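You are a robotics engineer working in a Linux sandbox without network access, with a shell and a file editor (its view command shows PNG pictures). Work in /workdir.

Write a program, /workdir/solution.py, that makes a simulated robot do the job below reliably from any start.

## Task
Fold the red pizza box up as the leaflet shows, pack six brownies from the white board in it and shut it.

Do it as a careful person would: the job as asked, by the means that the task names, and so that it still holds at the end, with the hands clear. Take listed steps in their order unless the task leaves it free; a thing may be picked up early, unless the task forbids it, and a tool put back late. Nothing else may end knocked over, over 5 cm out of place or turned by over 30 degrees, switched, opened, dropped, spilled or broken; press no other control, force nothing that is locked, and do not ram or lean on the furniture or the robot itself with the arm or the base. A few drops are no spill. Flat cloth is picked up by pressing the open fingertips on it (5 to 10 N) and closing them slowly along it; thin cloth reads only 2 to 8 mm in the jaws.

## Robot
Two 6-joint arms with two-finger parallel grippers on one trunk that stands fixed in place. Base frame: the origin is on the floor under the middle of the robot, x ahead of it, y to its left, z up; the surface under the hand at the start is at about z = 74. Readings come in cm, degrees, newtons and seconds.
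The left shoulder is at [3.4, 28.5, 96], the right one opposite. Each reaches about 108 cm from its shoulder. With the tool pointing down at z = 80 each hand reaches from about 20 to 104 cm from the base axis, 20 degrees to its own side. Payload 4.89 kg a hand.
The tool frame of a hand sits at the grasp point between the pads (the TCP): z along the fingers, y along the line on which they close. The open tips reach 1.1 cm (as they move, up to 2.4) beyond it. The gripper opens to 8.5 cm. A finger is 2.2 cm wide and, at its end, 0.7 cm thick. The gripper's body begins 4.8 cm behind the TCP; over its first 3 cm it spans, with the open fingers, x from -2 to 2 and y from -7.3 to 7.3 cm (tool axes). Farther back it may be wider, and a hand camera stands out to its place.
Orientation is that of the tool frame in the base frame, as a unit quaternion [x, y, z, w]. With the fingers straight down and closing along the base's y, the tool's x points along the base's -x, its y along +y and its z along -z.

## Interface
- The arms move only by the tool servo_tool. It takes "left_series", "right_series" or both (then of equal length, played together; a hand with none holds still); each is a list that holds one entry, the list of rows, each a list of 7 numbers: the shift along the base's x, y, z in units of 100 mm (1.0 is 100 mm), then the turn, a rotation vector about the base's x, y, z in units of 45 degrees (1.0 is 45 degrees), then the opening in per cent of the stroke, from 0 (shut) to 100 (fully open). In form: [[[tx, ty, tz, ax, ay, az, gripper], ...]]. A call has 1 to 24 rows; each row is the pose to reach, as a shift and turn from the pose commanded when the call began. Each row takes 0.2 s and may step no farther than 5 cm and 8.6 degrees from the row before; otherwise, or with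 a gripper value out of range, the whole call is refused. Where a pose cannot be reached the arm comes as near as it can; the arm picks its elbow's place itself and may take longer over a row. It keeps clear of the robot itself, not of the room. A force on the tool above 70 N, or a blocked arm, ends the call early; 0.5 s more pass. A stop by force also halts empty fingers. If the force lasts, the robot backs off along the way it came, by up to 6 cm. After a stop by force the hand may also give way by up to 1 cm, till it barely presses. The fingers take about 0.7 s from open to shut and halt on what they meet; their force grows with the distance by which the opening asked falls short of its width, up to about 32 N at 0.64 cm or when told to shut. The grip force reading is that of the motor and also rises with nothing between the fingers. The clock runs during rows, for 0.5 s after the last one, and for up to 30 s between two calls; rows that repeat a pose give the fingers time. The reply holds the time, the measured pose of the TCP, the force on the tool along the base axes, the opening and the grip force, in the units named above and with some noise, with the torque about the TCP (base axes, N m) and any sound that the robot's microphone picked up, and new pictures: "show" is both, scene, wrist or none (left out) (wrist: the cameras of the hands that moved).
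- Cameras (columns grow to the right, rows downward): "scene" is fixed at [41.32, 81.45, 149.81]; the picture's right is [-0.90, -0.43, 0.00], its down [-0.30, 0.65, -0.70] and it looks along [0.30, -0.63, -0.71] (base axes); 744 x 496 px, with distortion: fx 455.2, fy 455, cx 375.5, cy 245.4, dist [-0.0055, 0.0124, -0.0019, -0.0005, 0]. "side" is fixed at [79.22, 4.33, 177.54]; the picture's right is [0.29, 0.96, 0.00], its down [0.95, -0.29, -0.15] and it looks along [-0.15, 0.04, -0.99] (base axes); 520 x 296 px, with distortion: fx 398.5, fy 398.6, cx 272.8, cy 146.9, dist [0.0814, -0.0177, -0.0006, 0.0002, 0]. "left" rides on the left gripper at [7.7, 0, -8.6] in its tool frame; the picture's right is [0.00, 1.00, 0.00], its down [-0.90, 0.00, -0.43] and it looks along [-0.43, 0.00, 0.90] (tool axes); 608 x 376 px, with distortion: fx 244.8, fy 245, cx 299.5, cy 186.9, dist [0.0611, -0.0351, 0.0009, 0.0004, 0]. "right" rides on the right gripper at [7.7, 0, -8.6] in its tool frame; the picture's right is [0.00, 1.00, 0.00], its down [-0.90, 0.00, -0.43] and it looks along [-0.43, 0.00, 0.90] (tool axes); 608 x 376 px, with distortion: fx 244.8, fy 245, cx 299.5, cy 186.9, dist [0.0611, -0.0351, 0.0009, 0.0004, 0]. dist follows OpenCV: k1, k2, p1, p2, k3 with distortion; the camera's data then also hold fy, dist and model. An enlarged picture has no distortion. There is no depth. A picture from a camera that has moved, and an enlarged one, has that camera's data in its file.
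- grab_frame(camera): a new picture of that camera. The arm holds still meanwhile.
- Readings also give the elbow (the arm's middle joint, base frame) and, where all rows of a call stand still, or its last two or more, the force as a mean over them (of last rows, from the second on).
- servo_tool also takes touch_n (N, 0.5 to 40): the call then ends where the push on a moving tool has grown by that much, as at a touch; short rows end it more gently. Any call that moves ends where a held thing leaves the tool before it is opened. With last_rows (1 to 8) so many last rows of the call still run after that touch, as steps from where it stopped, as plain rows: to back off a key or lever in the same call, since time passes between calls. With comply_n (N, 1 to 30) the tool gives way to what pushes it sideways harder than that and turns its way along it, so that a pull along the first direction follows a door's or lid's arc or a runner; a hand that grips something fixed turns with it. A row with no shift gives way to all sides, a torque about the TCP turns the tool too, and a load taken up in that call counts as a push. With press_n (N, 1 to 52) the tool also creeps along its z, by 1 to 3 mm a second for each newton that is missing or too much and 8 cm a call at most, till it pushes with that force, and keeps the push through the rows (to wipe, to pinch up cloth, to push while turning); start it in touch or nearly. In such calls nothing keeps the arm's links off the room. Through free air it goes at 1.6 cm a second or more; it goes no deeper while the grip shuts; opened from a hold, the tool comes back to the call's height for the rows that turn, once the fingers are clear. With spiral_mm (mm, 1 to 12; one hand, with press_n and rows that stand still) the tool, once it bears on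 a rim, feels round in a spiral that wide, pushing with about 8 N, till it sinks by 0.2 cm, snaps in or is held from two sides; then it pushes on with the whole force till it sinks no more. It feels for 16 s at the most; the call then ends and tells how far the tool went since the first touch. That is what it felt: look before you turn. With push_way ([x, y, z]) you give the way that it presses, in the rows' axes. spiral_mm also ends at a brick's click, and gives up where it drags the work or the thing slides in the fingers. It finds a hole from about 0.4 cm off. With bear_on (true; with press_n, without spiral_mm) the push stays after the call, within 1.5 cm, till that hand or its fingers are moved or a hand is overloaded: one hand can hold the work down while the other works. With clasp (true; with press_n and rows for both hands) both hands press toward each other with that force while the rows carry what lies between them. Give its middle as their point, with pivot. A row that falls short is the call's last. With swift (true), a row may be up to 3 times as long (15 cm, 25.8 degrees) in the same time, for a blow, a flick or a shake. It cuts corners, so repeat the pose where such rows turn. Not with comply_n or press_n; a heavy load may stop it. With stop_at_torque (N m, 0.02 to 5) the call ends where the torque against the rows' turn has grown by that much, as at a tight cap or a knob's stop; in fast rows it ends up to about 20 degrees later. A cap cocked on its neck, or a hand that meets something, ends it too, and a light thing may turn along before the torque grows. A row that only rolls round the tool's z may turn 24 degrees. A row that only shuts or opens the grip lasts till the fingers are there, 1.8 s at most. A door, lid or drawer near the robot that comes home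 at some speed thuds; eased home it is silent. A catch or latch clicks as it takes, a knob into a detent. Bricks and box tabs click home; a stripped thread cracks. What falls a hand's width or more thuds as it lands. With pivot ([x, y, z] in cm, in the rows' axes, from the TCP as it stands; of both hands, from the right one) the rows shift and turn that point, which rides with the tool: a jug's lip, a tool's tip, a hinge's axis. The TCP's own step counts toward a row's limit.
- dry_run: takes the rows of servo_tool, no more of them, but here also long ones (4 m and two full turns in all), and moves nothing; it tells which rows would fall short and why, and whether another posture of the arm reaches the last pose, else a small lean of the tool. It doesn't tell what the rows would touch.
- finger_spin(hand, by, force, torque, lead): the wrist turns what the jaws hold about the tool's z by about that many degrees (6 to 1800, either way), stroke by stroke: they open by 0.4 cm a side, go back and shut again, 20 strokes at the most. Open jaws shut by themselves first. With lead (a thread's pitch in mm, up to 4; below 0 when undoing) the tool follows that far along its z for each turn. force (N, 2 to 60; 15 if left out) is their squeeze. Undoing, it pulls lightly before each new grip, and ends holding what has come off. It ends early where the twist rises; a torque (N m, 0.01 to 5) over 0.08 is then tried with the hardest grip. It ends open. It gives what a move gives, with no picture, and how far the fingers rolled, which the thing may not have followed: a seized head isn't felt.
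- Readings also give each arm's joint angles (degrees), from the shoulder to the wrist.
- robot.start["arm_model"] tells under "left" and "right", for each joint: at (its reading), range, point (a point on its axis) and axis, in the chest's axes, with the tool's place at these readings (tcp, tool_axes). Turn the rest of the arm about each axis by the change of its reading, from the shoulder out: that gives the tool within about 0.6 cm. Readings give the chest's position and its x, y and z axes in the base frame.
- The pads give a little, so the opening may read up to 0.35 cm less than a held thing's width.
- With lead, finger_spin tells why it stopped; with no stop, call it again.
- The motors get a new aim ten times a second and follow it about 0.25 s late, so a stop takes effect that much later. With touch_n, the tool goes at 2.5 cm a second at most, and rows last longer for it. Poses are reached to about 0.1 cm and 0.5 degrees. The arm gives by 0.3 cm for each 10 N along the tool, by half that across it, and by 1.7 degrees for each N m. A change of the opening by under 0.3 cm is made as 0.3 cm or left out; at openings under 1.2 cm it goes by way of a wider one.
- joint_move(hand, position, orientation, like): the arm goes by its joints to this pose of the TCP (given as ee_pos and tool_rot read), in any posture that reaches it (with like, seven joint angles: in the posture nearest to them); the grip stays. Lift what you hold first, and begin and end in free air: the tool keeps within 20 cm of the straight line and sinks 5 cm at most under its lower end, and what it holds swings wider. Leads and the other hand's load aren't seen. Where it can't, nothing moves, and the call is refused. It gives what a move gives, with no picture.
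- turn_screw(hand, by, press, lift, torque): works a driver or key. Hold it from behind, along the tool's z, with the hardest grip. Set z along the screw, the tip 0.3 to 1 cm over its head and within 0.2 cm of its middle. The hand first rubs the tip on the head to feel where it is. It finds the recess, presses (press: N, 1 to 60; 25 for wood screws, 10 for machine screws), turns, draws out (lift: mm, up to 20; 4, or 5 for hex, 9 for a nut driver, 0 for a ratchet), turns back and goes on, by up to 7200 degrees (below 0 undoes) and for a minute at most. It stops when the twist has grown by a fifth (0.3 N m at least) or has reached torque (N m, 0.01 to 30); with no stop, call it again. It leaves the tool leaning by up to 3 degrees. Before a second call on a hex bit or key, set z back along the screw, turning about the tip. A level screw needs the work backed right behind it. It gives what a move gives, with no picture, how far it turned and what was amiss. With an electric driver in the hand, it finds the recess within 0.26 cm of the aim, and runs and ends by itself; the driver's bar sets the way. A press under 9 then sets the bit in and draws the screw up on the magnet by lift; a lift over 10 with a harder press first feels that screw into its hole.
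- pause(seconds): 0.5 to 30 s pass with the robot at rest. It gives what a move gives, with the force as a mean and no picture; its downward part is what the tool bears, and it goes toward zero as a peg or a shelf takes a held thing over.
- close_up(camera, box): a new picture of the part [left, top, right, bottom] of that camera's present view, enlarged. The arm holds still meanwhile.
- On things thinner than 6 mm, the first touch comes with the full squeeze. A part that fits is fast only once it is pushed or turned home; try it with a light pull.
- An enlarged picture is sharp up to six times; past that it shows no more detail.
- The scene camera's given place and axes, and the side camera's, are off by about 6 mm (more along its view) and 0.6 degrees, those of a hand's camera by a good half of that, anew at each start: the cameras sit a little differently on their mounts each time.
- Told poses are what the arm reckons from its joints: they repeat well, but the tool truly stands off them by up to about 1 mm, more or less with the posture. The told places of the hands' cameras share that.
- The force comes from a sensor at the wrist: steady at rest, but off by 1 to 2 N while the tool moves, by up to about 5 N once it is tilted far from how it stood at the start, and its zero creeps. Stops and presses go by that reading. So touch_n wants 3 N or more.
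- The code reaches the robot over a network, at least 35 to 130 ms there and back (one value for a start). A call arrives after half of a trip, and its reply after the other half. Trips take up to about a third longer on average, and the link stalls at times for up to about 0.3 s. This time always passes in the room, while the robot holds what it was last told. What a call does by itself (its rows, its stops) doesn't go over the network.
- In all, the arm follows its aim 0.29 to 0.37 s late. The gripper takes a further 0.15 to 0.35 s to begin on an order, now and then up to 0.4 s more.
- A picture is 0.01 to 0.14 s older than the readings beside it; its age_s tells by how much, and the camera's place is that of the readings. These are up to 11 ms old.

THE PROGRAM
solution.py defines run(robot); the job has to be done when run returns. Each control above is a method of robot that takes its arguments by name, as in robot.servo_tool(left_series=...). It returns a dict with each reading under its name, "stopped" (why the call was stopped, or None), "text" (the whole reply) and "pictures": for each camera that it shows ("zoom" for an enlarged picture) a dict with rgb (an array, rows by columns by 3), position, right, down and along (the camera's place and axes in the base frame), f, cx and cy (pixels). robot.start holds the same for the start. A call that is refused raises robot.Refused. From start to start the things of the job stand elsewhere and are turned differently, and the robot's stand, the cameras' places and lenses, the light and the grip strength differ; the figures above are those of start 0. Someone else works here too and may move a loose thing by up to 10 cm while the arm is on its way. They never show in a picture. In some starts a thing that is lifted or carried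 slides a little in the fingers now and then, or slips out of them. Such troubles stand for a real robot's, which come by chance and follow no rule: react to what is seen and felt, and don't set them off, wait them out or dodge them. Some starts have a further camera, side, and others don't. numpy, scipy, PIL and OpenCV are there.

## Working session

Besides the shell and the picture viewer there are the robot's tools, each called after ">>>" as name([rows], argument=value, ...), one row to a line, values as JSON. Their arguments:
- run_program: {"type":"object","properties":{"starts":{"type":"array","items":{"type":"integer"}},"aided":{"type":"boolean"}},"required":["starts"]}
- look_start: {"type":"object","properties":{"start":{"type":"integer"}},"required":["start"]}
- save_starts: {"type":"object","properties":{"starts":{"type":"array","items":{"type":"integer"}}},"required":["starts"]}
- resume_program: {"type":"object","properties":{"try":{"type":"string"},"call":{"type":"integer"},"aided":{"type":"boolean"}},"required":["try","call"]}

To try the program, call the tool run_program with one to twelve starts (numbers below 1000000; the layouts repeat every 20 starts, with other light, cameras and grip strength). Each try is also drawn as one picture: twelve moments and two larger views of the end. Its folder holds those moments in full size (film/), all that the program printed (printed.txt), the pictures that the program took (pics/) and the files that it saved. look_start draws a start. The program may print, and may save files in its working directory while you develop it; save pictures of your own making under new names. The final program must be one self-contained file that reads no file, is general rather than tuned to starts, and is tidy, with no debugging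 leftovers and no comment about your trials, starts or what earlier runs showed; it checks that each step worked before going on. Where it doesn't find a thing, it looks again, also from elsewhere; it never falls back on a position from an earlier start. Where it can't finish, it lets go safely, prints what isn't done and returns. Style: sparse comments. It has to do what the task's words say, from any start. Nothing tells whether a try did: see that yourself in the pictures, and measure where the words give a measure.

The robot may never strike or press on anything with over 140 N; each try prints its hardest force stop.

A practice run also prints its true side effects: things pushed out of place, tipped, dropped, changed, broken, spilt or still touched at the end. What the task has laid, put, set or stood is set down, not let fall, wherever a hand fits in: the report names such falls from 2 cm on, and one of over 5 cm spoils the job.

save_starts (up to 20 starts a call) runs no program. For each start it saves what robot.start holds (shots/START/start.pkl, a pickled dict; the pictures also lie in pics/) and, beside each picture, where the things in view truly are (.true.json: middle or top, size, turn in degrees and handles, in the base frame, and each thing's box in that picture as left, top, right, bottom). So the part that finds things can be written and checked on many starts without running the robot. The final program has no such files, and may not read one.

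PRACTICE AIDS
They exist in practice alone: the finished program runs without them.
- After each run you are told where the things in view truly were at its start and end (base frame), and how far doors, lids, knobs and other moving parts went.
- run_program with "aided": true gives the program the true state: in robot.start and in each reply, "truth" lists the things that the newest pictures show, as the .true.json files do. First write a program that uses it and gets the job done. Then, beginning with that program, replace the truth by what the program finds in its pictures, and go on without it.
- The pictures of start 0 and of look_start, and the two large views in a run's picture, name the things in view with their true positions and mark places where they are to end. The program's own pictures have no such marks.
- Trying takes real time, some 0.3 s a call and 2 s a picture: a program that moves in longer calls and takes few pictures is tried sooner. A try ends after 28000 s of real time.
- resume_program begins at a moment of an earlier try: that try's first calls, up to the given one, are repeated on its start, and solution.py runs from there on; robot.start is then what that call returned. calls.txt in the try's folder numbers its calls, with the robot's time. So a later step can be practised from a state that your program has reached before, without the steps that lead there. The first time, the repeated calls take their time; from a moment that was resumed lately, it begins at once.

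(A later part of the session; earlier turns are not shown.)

```bash
cd /workdir && cat src/core.py src/see.py
```

```text
"""Folds the red pizza box as its leaflet shows, packs six brownies in it and shuts it. Units: cm, degrees, newtons."""
import itertools
import re
from collections import namedtuple

import cv2
import numpy as np
from scipy.spatial.transform import Rotation

X, Y, Z = np.eye(3)
HANDS = ('left', 'right')
STROKE = 8.5
PAD = 0.68          # thickness of a finger's end
CARD = 0.3


class Failed(Exception):
    pass


class Slipped(Failed):
    pass


def turn(axis, degrees):
    axis = np.asarray(axis, float)
    return Rotation.from_rotvec(axis / np.linalg.norm(axis) * degrees, degrees=True)


def cosd(a):
    return np.cos(np.radians(a))


def sind(a):
    return np.sin(np.radians(a))


def distance(a, b):
    """Between two points, as seen from above."""
    return np.hypot(a[0] - b[0], a[1] - b[1])


def upright(closing, toward=None, lean=0.0):
    """Fingers down, closing along a level direction, the hand leaning toward another."""
    q = Rotation.from_matrix(np.column_stack([np.cross(closing, -Z), closing, -Z]))
    return turn(np.cross(Z, toward), lean) * q if lean else q


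def tip_reach(opening):
    """How far the fingertips stand beyond the TCP."""
    return np.sqrt(5.7 ** 2 - (opening / 2 - 0.55) ** 2) - 3.28


def pose(point, q, opening=0.0, side=0.0):
    """The pose that puts the fingertips' end, `side` cm along the closing line, at a point."""
    return np.asarray(point) - q.apply([0, side, tip_reach(opening)]), q, opening


def steps(start, end, step=4.5, angle=8.2):
    (p0, q0, _), (p1, q1, opening) = start, end
    swing = (q1 * q0.inv()).as_rotvec(degrees=True)
    n = int(max(np.linalg.norm(p1 - p0) / step, np.linalg.norm(swing) / angle)) + 1
    return [(p0 + (p1 - p0) * k / n, Rotation.from_rotvec(swing * k / n, degrees=True) * q0, opening)
            for k in range(1, n + 1)]


class Arms:
    """Absolute poses (position, rotation, opening) on top of the robot's relative rows."""

    def __init__(self, robot):
        self.robot, self.reading = robot, robot.start
        self.aim = {h: (*self.unloaded(h), min(self.opening(h), STROKE)) for h in HANDS}
        self.unsure = set(HANDS)
        self.carrying, self.clicks = False, 0

    def measured(self, hand):
        return (np.array(self.reading[hand + '_ee_pos'], float),
                Rotation.from_quat(self.reading[hand + '_tool_rot']))

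    def unloaded(self, hand):
        """The pose that the arm is told: the measured one less what it gives under its load."""
        (p, q), force = self.measured(hand), self.force(hand)
        if np.linalg.norm(force) < 4:
            return p, q
        along = q.apply(Z)
        twist = Rotation.from_rotvec(-1.7 * np.array(self.reading[hand + '_torque']), degrees=True)
        return p - 0.015 * (force + (force @ along) * along), twist * q

    def opening(self, hand):
        return self.reading[hand + '_opening']

    def force(self, hand):
        return np.array(self.reading[hand + '_force'], float)

    def tip(self, hand, side=0.0):
        p, q = self.measured(hand)
        return p + q.apply([0, side, tip_reach(self.aim[hand][2])])

    def route(self, hand, poses, step=4.5):
        rows, last = [], self.aim[hand]
        for target in poses:
            rows += steps(last, target, step)
            last = target
        return rows

    def play(self, paths, **options):
        """Runs rows for one hand or both; tells whether a touch ended them."""
        while paths:
            done, series, ends = min(24, max(map(len, paths.values()))), {}, {}
            for hand, rows in paths.items():
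                part = [rows[min(k, len(rows) - 1)] for k in range(done)]
                p0, q0, _ = self.aim[hand]
                series[hand + '_series'] = [[
                    [*map(float, (p - p0) / 10), *map(float, (q * q0.inv()).as_rotvec(degrees=True) / 45),
                     float(np.clip(opening / STROKE * 100, 0, 100))] for p, q, opening in part]]
                ends[hand] = part[-1]
            self.reading = self.robot.servo_tool(**series, **options)
            self.clicks += sum(line.count('click') for line in self.reading['text'].splitlines() if 'heard' in line)
            stopped = self.reading['stopped']
            self.aim.update(ends)
            if stopped or 'press_n' in options:
                self.unsure.update(HANDS if stopped else ends)
            self.catch_up(ends)
            if stopped and 'left the tool' in stopped:
                if self.carrying:
                    raise Slipped(stopped)
                # empty fingers that slide off the card are reported like this too
                row = re.search(r'row (\d+)', stopped)
                done = int(row.group(1)) - 1 if row else 0
            elif stopped and 'touch_n' in options:
                return True
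            elif stopped:
                raise Failed(stopped)
            if done >= max(map(len, paths.values())):
                break
            paths = {hand: self.route(hand, rows[min(done, len(rows) - 1):]) for hand, rows in paths.items()}
        return False

    def catch_up(self, moved):
        """Takes over where the arms are really told to be, after a stop, a press or a pose out of reach."""
        for hand in HANDS:
            free = np.linalg.norm(self.force(hand)) < 4
            short = hand in moved and free and np.linalg.norm(self.measured(hand)[0] - self.aim[hand][0]) > 0.45
            if short and hand not in self.unsure:
                self.wait(0.5)
                short = np.linalg.norm(self.measured(hand)[0] - self.aim[hand][0]) > 0.45
                note('SHORT' if short else 'late', hand, self.reading['time'], self.measured(hand)[0] - self.aim[hand][0], self.aim[hand][0])
            if short or hand in self.unsure:
                self.aim[hand] = (*self.unloaded(hand), self.aim[hand][2])
            if free:
                self.unsure.discard(hand)

    def together(self, *stations):
        """Both hands go through these pairs of poses, in step."""
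        paths, last = {hand: [] for hand in HANDS}, self.aim
        for station in stations:
            parts = {hand: steps(last[hand], station[hand]) for hand in HANDS}
            count = max(map(len, parts.values()))
            for hand in HANDS:
                paths[hand] += parts[hand] + parts[hand][-1:] * (count - len(parts[hand]))
            last = station
        self.play(paths)

    def grip(self, hand, opening):
        self.play({hand: [(*self.aim[hand][:2], opening)]})

    def press(self, hand, newtons, rows, **options):
        self.play({hand: [self.aim[hand]] * rows}, press_n=newtons, push_way=[0, 0, -1], **options)

    def move(self, hand, *poses, step=4.5, **options):
        return self.play({hand: self.route(hand, poses, step)}, **options)

    def shifted(self, hand, by):
        p, q, opening = self.aim[hand]
        return p + by, q, opening

    def wait(self, seconds):
        self.reading = self.robot.pause(seconds=seconds)


class Frame:
    """The box: origin under the middle of its floor, u across it, v toward the lid."""

    def __init__(self, x, y, yaw, z):
        self.origin, self.yaw = np.array([x, y, z], float), yaw
        self.u, self.v = turn(Z, yaw).apply([X, Y])

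    def at(self, u, v, z=0.0):
        return self.origin + u * self.u + v * self.v + z * Z

    def local(self, point):
        return (np.asarray(point) - self.origin) @ np.column_stack([self.u, self.v, Z])

    def apart(self, other):
        """How far the corners of the floor lie from those of another frame, at most."""
        return max(np.linalg.norm(self.at(u, v) - other.at(u, v)) for u in (-10, 10) for v in (-10, 10))

TABLE = 74.0
SIDE_U, END_V, EAR_V, WALL = 9.65, 10.15, 9.82, 4.8
TOP_V, INNER_V, INNER = 14.95, 15.6, 4.75
LID_V, LID_LENGTH, WING_U, WING, FLAP = 14.95, 19.35, 9.25, 3.95, 4.0
BROWNIE, BROWNIE_TOP, BROWNIE_HEIGHT, NUT, BOARD = 4.5, 4.22, 2.5, 0.3, 1.0


def blank():
    """The flat box as convex panels: name, parent, a point of the crease, the way out from it, outline."""
    def across(half0, v0, half1, v1):
        return [(-half0, v0), (half0, v0), (half1, v1), (-half1, v1)]

    lid_end = LID_V + LID_LENGTH
    panels = [('floor', None, (0, 0), (1, 0), across(SIDE_U, -END_V, SIDE_U, END_V)),
              ('front', 'floor', (0, -END_V), (0, -1), across(9.8, -END_V, 9.8, -TOP_V)),
              ('top', 'front', (0, -TOP_V), (0, -1), across(9.35, -TOP_V, 9.35, -INNER_V)),
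              ('inner', 'top', (0, -INNER_V), (0, -1), across(9.35, -INNER_V, 9.1, -INNER_V - INNER)),
              ('back', 'floor', (0, END_V), (0, 1), across(SIDE_U, END_V, SIDE_U, LID_V)),
              ('lid', 'back', (0, LID_V), (0, 1), across(WING_U, LID_V, WING_U, lid_end)),
              ('flap', 'lid', (0, lid_end), (0, 1), across(8.75, lid_end, 7.6, lid_end + FLAP))]
    for side, s in (('near', -1), ('far', 1)):
        def mirrored(*points):
            return [(s * u, v) for u, v in points]

        rim = SIDE_U + WALL
        panels += [
            (f'{side} wall', 'floor', (s * SIDE_U, 0), (s, 0),
             mirrored((SIDE_U, -EAR_V), (rim, -EAR_V), (rim, EAR_V), (SIDE_U, EAR_V))),
            (f'{side} front ear', f'{side} wall', (0, -EAR_V), (0, -1),
             mirrored((9.95, -EAR_V), (14.3, -EAR_V), (14.3, -13.85), (13.3, -15.85), (9.95, -15.85))),
            (f'{side} back ear', f'{side} wall', (0, EAR_V), (0, 1),
             mirrored((9.95, EAR_V), (14.3, EAR_V), (14.3, 13.35), (13.3, 15.35), (9.95, 15.35))),
            (f'{side} wing', 'lid', (s * WING_U, 0), (s, 0),
             mirrored((WING_U, 15.5), (10.7, 16.2), (12, 17.7), (13.2, 20), (13.2, 32.1), (WING_U, 33.6))),
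            (f'{side} tab', 'inner', (0, -20.35), (0, -1),
             mirrored((3.7, -20.35), (7, -20.35), (6.8, -20.65), (3.9, -20.65)))]
    return panels


class Panel:
    def __init__(self, name, parent, crease, out, outline, creases):
        self.name, self.parent, self.crease = name, parent, np.array([*crease, CARD / 2])
        self.axis = np.cross([*out, 0], Z)
        corners = np.array([(*c, 0) for c in outline], float)
        planes, cut, points, tangents = [(0, 0, 1, CARD), (0, 0, -1, 0)], [False, False], [], []
        for a, b in zip(corners, np.roll(corners, -1, 0)):
            length = np.linalg.norm(b - a)
            normal = np.cross(b - a, Z) / length
            normal *= np.sign(normal @ (a - corners.mean(0)))
            planes.append((*normal, normal @ a))
            cut.append(not any(np.abs((np.array([a, b])[:, :2] - at) @ way).max() < 0.01 for at, way in creases))
            count = int(length / 0.9)
            for height in (0, CARD):
                points += [a + (b - a) * (k + 0.5) / count + height * Z for k in range(count)]
                tangents += [(b - a) / length] * count
        self.planes, self.cut = np.array(planes, float), np.array(cut)
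        self.points, self.tangents = np.array(points), np.array(tangents)


PANELS = [Panel(*panel, [(np.array(p[2]), p[3]) for p in blank() if p[1] and panel[0] in p[:2]]) for panel in blank()]
CREASES = [panel.name for panel in PANELS[1:] if 'tab' not in panel.name]


def unfold(box, angles):
    """Each panel's rotation and offset from the flat blank to the room."""
    places = {}
    for panel in PANELS:
        if panel.parent is None:
            places[panel.name] = np.column_stack([box.u, box.v, Z]), box.origin
            continue
        rotation, offset = places[panel.parent]
        fold = cv2.Rodrigues(panel.axis * np.radians(angles.get(panel.name, 0.0)))[0]
        places[panel.name] = rotation @ fold, offset + rotation @ (panel.crease - fold @ panel.crease)
    return places


def cast(places, eye, rays):
    """For each ray: how far away it meets the card, and whether that is a red face rather than a cut edge."""
    depth, red = np.full(len(rays), np.inf), np.zeros(len(rays), bool)
    for panel in PANELS:
        rotation, offset = places[panel.name]
        normals = panel.planes[:, :3] @ rotation.T
        slope = rays @ normals.T + 1e-9
        reach = (panel.planes[:, 3] + normals @ (offset - eye)) / slope
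        entries = np.where(slope < 0, reach, -np.inf)
        entry = entries.max(1)
        hit = (entry > 0) & (entry < np.where(slope > 0, reach, np.inf).min(1)) & (entry < depth)
        depth[hit], red[hit] = entry[hit], ~panel.cut[entries[hit].argmax(1)]
    return depth, red


class View:
    """A hand camera's picture. `mount` is how the camera sits off its told place: shift (cm) and turn (degrees)."""

    def __init__(self, hand, picture, mount):
        self.hand, self.picture = hand, picture
        self.rgb = cv2.GaussianBlur(picture['rgb'].astype(np.float32), (0, 0), 0.7)
        r, g, b = self.rgb.transpose(2, 0, 1)
        self.redness = r - 2 * g + b
        self.red = (self.redness > 14) & ((r + 8) * (b + 8) > 1.4 * (g + 8) ** 2)
        self.dark = (self.rgb.max(2) < 75) & ~self.red
        self.remount(mount)

    def remount(self, mount):
        axes = np.array([self.picture[key] for key in ('right', 'down', 'along')], float)
        self.eye = self.picture['position'] + mount[:3] @ axes
        self.axes = cv2.Rodrigues(np.radians(mount[3:]))[0] @ axes

    def project(self, points):
        picture, seen = self.picture, (points - self.eye) @ self.axes.T
        x, y = (seen[..., k] / np.maximum(seen[..., 2], 1e-3) for k in (0, 1))
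        k1, k2, p1, p2, k3 = picture.get('dist', np.zeros(5))
        r2 = np.minimum(x * x + y * y, 2.4)
        gain = 1 + r2 * (k1 + r2 * (k2 + r2 * k3))
        x, y = x * gain + 2 * p1 * x * y + p2 * (r2 + 2 * x * x), y * gain + p1 * (r2 + 2 * y * y) + 2 * p2 * x * y
        return np.stack([picture['cx'] + picture['f'] * x, picture['cy'] + picture.get('fy', picture['f']) * y], -1)

    def on_level(self, pixel, z):
        picture = self.picture
        fx, fy = picture['f'], picture.get('fy', picture['f'])
        lens = np.array([[fx, 0, picture['cx']], [0, fy, picture['cy']], [0, 0, 1]])
        plain = cv2.undistortPoints(np.array([[pixel]], float), lens, np.array(picture.get('dist', np.zeros(5)), float))
        ray = np.append(plain.ravel(), 1) @ self.axes
        return self.eye + ray * (z - self.eye[2]) / ray[2]

    @staticmethod
    def sample(image, pixels):
        """The image at these pixels (rows by columns by 2); not a number outside it."""
        image, pixels = image.astype(np.float32), np.clip(pixels, -9, 9999).astype(np.float32)
        return cv2.remap(image, pixels[..., 0], pixels[..., 1], cv2.INTER_LINEAR, borderValue=[np.nan] * 3)

    def outline(self, places, names):
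        """The model's points where red should end: panel, flat point, pixel and the way out of the red."""
        chosen = [(k, panel) for k, panel in enumerate(PANELS) if panel.name in names]
        owner = np.concatenate([np.full(len(panel.points), k) for k, panel in chosen])
        flat = np.concatenate([panel.points for _, panel in chosen])
        points = placed(places, owner, flat)
        tangents = placed(places, owner, flat + np.concatenate([panel.tangents for _, panel in chosen])) - points
        rays = points - self.eye
        step = np.cross(rays, tangents)
        step *= (np.linalg.norm(rays, axis=1) / np.linalg.norm(step, axis=1) / self.picture['f'])[:, None]
        (depth0, red0), (depth1, red1) = (cast(places, self.eye, rays + s * step) for s in (-0.4, 0.4))
        beyond0, beyond1 = (cast(places, self.eye, rays + s * step)[1] for s in (-1.8, 1.8))
        keep = (red0 != red1) & (red0 == beyond0) & (red1 == beyond1) & (np.abs(np.minimum(depth0, depth1) - 1) < 0.02)
        pixels = self.project(points)
        along = self.project(points + 0.05 * tangents) - pixels
        outward = along[:, ::-1] * [1, -1] / (np.linalg.norm(along, axis=1, keepdims=True) + 1e-9)
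        outward *= (np.sign((outward * (self.project(points + step) - pixels)).sum(1)) * np.where(red0, 1, -1))[:, None]
        keep &= ((pixels > 4) & (pixels < np.array(self.red.shape[::-1]) - 5)).all(1)
        return owner[keep], flat[keep], pixels[keep], outward[keep]

    def red_ends(self, pixels, outward, span):
        """How far along each way the red really ends, within `span` pixels; not a number where it doesn't."""
        if not len(pixels):
            return np.zeros(0)
        ways = np.arange(-span - 2.5, span + 2.6, 0.5)
        profile = self.sample(self.redness, pixels[:, None] + ways[:, None] * outward[:, None])
        inside, outside = profile[:, :-8], profile[:, 8:]
        drop = profile[:, 2:-6] - profile[:, 6:-2]
        ways, before, after, here = ways[5:-5], drop[:, :-2], drop[:, 2:], drop[:, 1:-1]
        ends = (here >= before) & (here > after) & (inside > 22)[:, 1:-1] & (outside < 0.65 * inside)[:, 1:-1]
        best = np.where(ends, np.abs(ways), np.inf).argmin(1)
        pick = np.arange(len(pixels)), best
        with np.errstate(all='ignore'):
            fine = 0.25 * (after[pick] - before[pick]) / (2 * here[pick] - before[pick] - after[pick])
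        return np.where(ends.any(1), ways[best] + fine, np.nan)


def placed(places, owner, flat):
    rotations, offsets = (np.array([places[panel.name][k] for panel in PANELS]) for k in (0, 1))
    return np.einsum('nij,nj->ni', rotations[owner], flat) + offsets[owner]


def family(crease):
    """A crease's panel and all that hang on it."""
    return [crease] + [name for panel in PANELS if panel.parent == crease for name in family(panel.name)]


Match = namedtuple('Match', 'agreeing expected box angles mounts doubt')


def fit(views, box, angles, names=(), hands=(), ignored=(), spans=(14, 7, 3.5, 2)):
    """Moves the box, the named creases and these hands' camera mounts till the outline lies on that of the red."""
    start = np.array([*box.origin[:2], box.yaw, *(angles[name] for name in names), *np.zeros(6 * len(hands))])
    spread = np.array([3, 3, 10, *[8] * len(names), *[0.4, 0.4, 0.4, 0.5, 0.5, 0.5] * len(hands)])
    panels = [panel.name for panel in PANELS if panel.name not in ignored]

    def state(x):
        moved = dict(zip(hands, x[3 + len(names):].reshape(-1, 6)))
        for view in views if moved else ():
            view.remount(moved[view.hand])
        return Frame(*x[:3], TABLE), {**angles, **dict(zip(names, x[3:]))}, moved

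    def misses(x):
        places = unfold(*state(x)[:2])
        return np.concatenate([((view.project(placed(places, owner, flat)) - ends) * outward).sum(1)
                               for view, (owner, flat, ends, outward) in zip(views, matches)])

    x = start.copy()
    for span in spans:
        places, matches, expected = unfold(*state(x)[:2]), [], 0
        for view in views:
            owner, flat, pixels, outward = view.outline(places, panels)
            way = view.red_ends(pixels, outward, span)
            found = np.isfinite(way)
            matches.append((owner[found], flat[found], (pixels + way[:, None] * outward)[found], outward[found]))
            expected += len(owner)
        miss = misses(x)
        slopes = np.column_stack([(misses(x + 0.01 * step) - miss) / 0.01 for step in np.eye(len(x))])
        change = np.zeros(len(x))
        for scale in np.geomspace(span, max(span / 6, 0.5), 6):
            weights = 0.3 / (scale ** 2 + (miss + slopes @ change) ** 2)
            firmness = slopes.T @ (slopes * weights[:, None]) + np.diag(spread ** -2.0)
            change = -np.linalg.solve(firmness, slopes.T @ (weights * miss) + (x - start) / spread ** 2)
        x = x + change
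    doubt = np.sqrt(np.diag(np.linalg.inv(firmness))[:3]) @ [1, 1, 0.25]
    return Match((np.abs(misses(x)) < 1.3).sum(), expected, *state(x), doubt)


def table_grid(centre, half, pitch):
    ticks = np.arange(-half, half + pitch / 2, pitch)
    xs, ys = np.meshgrid(centre[0] + ticks, centre[1] + ticks, indexing='ij')
    return np.stack([xs, ys, np.full_like(xs, TABLE + CARD)], -1)


def silhouette(view, box, angles, grid):
    depth, _ = cast(unfold(box, angles), view.eye, grid.reshape(-1, 3) - view.eye)
    return np.isfinite(depth).reshape(grid.shape[:2]).astype(np.float32)


def hidden(view, box, angles):
    """The points of the flat lid that something else hides."""
    grid = table_grid(box.at(0, 27), 20, 0.25)
    inside = cv2.erode(silhouette(view, box, angles, grid), np.ones((5, 5), np.uint8)) > 0
    other = np.nan_to_num(view.sample((view.redness < 14) & ~view.dark, view.project(grid)))
    other = cv2.morphologyEx(other, cv2.MORPH_OPEN, np.ones((4, 4), np.uint8)) > 0.9
    return grid[inside & other & ((grid - box.origin) @ box.v > LID_V + 3)]


def search(view, box, angles, reach, turns):
    """The place within `reach` of the expected one where the box's silhouette best covers the red."""
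    pitch, half = 0.6, 48
    shape = silhouette(view, box, angles, table_grid(box.origin, half, pitch))
    shape = 2 * shape - cv2.dilate(shape, np.ones((9, 9), np.uint8))
    wide = table_grid(box.origin, half + reach, pitch)
    seen = np.nan_to_num(view.sample(np.where(view.red, 1, np.where(view.dark, 0, -1)), view.project(wide)))
    best = []
    for yaw in turns:
        turned = cv2.warpAffine(shape, cv2.getRotationMatrix2D(((len(shape) - 1) / 2,) * 2, float(yaw), 1), shape.shape)
        _, score, _, (column, row) = cv2.minMaxLoc(cv2.matchTemplate(seen, turned, cv2.TM_CCORR))
        best.append((score, *(box.origin[:2] + np.array([row, column]) * pitch - reach), box.yaw + yaw))
    return Frame(*max(best)[1:], TABLE)


def scan(view, box, angles, crease):
    """The angle at which a crease's panels best match the picture."""
    def score(angle):
        _, _, pixels, outward = view.outline(unfold(box, {**angles, crease: angle}), family(crease))
        way = view.red_ends(pixels, outward, 3)
        return np.where(np.isfinite(way), np.exp(-way ** 2 / 4), -0.3).sum()

    return float(max(range(0, 121, 4), key=score))


def table_edge(views):
    """The x at which the grey floor gives way to the wooden top, or None."""
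    xs, rise = np.arange(15, 70, 0.25), 0
    for view in views:
        ys = view.eye[1] + np.arange(-36, 36, 0.5)
        pixels = view.project(np.stack([*np.meshgrid(xs, ys, indexing='ij'), np.full((len(xs), len(ys)), TABLE)], -1))
        covered = cv2.dilate((view.red | view.dark).astype(np.uint8), np.ones((5, 5), np.uint8))
        r, _, b = view.sample(np.where(covered[..., None], np.nan, view.rgb), pixels).transpose(2, 0, 1)
        warmth = (r - b) / (r + b + 20)
        # from in front of the edge, the table's frame shows too
        rise = rise + np.nansum(np.clip((warmth[4:] - warmth[:-4]) / 0.08, -1, 1), 1) * (xs[2:-2] < view.eye[0] + 5)
    rise = np.convolve(rise, [0.25, 0.5, 0.25], 'same')
    note('rise', rise.max(), np.sort(rise[abs(np.arange(len(rise)) - rise.argmax()) > 6])[-1])
    return xs[2 + rise.argmax()] if rise.max() > 90 else None


Brownie = namedtuple('Brownie', 'score foot yaw face')  # the face that is up: top, side or bottom
TINTS = np.array([(0.58, 0.58, 0.58), (0.7, 0, -0.7), (1.5, -3, 1.5)])  # the last tells crust from wood and card


def nuts(view, centre, half, level):
    """Pixels of the nuts on those brownies that stand at about this level."""
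    pitch = 0.15
    grid = table_grid(centre, half, pitch)
    grid[..., 2] = level + BROWNIE_HEIGHT + NUT
    pixels = view.project(grid)
    plan = np.nan_to_num(view.sample(view.rgb, pixels), nan=255)
    r, g, b = cv2.GaussianBlur(plan, (0, 0), 0.22 / pitch).transpose(2, 0, 1)
    shifts = np.rint(1.3 / pitch * np.array([(cosd(a), sind(a)) for a in range(0, 360, 30)])).astype(int)
    ring = np.array([np.roll([r, g, b], shift, (1, 2)) for shift in shifts])
    yellower, brighter = (g - b - (ring[:, 1] - ring[:, 2]).max(0)) / (g + 10), (g - ring[:, 1].max(0)) / (g + 10)
    spot, crust = np.maximum(yellower, 0.4 * brighter), np.median(ring, 0)  # in glare a nut is white
    found = (spot > 0.06) & (r > 0.97 * g) & (g > 0.6 * r) & (crust[0] > crust[1]) & (crust[1] > 0.5 * crust[0])
    count, labels = cv2.connectedComponents(found.astype(np.uint8))
    return [np.average(pixels[labels == k], 0, spot[labels == k]) for k in range(1, count)]


def brownie_at(view, nut, level):
    """Fits the square top of a brownie round a nut."""
    pitch, top = 0.05, view.on_level(nut, level + BROWNIE_HEIGHT)
    yaws, ways = np.arange(-45, 45, 1.5), BROWNIE_TOP / 2 + pitch * np.arange(-22, 23)
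    outs = np.array([turn(Z, yaw).apply([X, Y, -X, -Y]) for yaw in yaws])[:, :, None, None]
    points = top + outs * ways[:, None, None] + np.cross(Z, outs) * np.linspace(-1.5, 1.5, 11)[:, None]
    shade = view.sample(np.log(view.rgb + 25) @ TINTS.T, view.project(points).reshape(len(yaws) * 4, -1, 2))
    shade = shade.reshape(points.shape)
    gap = max(2, round(1.2 * (view.eye[2] - top[2]) / view.picture['f'] / pitch))
    unlike = np.linalg.norm(shade - np.nanmedian(shade[:, :, :10], (0, 1, 2, 3)), axis=-1)
    unlike = unlike ** 2 / (unlike ** 2 + 0.3 ** 2)
    step = np.nan_to_num(unlike[:, :, 2 * gap:] - unlike[:, :, :-2 * gap]).mean(-1)
    pairs = step[:, :2] + step[:, 2:, ::-1]
    k = pairs.max(-1).sum(-1).argmax()
    middle = top + (ways[gap + pairs[k].argmax(-1)] - BROWNIE_TOP / 2) @ outs[k, :2, 0, 0]
    patchy = np.nan_to_num(unlike[k, :, :10]).mean()  # as round the nut of one that lies on its side
    return Brownie(pairs[k].max(-1).sum() / 4 - 0.3 * patchy, middle - BROWNIE_HEIGHT * Z, yaws[k], 'top')


def brownies(view, centre, half, levels=(TABLE + CARD, TABLE + BOARD), expected=()):
    """The brownies seen nut up within `half` of a point, or by their outline where expected; the clearest first."""
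    by_nut = [brownie_at(view, nut, level) for level in levels for nut in nuts(view, centre, half, level)]
    by_outline = [brownie_at(view, view.project(foot + BROWNIE_HEIGHT * Z), foot[2]) for foot in expected]
    found, seen = [], [b for b in by_nut if b.score > 0.18] + [b for b in by_outline if b.score > 0.24]
    for brownie in sorted(seen, key=lambda b: -b.score):
        if all(distance(brownie.foot, other.foot) > 3 for other in found):
            found.append(brownie)
    return found


def overturned(view, centre, half, known, white):
    """The brownies that show no nut: dark brown oblongs other than the known ones."""
    r, g, b = (view.rgb / white).transpose(2, 0, 1)
    brown = ((g > 0.52 * r) & (g < 0.87 * r) & (b > 0.76 * g) & (g < 0.5)).astype(np.uint8)
    for brownie in known:
        corners = turn(Z, brownie.yaw).apply(list(itertools.product((-2.45, 2.45), (-2.45, 2.45), (-0.5, 2.7))))
        cv2.fillConvexPoly(brown, cv2.convexHull(view.project(brownie.foot + corners).round().astype(np.int32)), 0)
    pitch, found = 0.1, []
    grid = table_grid(centre, half, pitch)
    brown = (view.sample(brown, view.project(grid + 2.7 * Z)) > 0.5).astype(np.uint8)
    brown = cv2.morphologyEx(brown, cv2.MORPH_OPEN, np.ones((5, 5), np.uint8))
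    for outline in cv2.findContours(brown.T.copy(), cv2.RETR_EXTERNAL, cv2.CHAIN_APPROX_NONE)[0]:
        middle, sizes, yaw = cv2.minAreaRect(outline)
        short, long = pitch * np.sort(sizes)
        fill = cv2.contourArea(outline) * pitch ** 2 / max(short * long, 1)
        if short > 2 and 3.8 < long < 7 and fill > 0.65:
            foot = grid[0, 0] + pitch * np.append(middle, 0)
            found.append(Brownie(fill, foot, yaw + 90 * (sizes[0] > sizes[1]), 'side' if short < 3.7 else 'bottom'))
    return found
```

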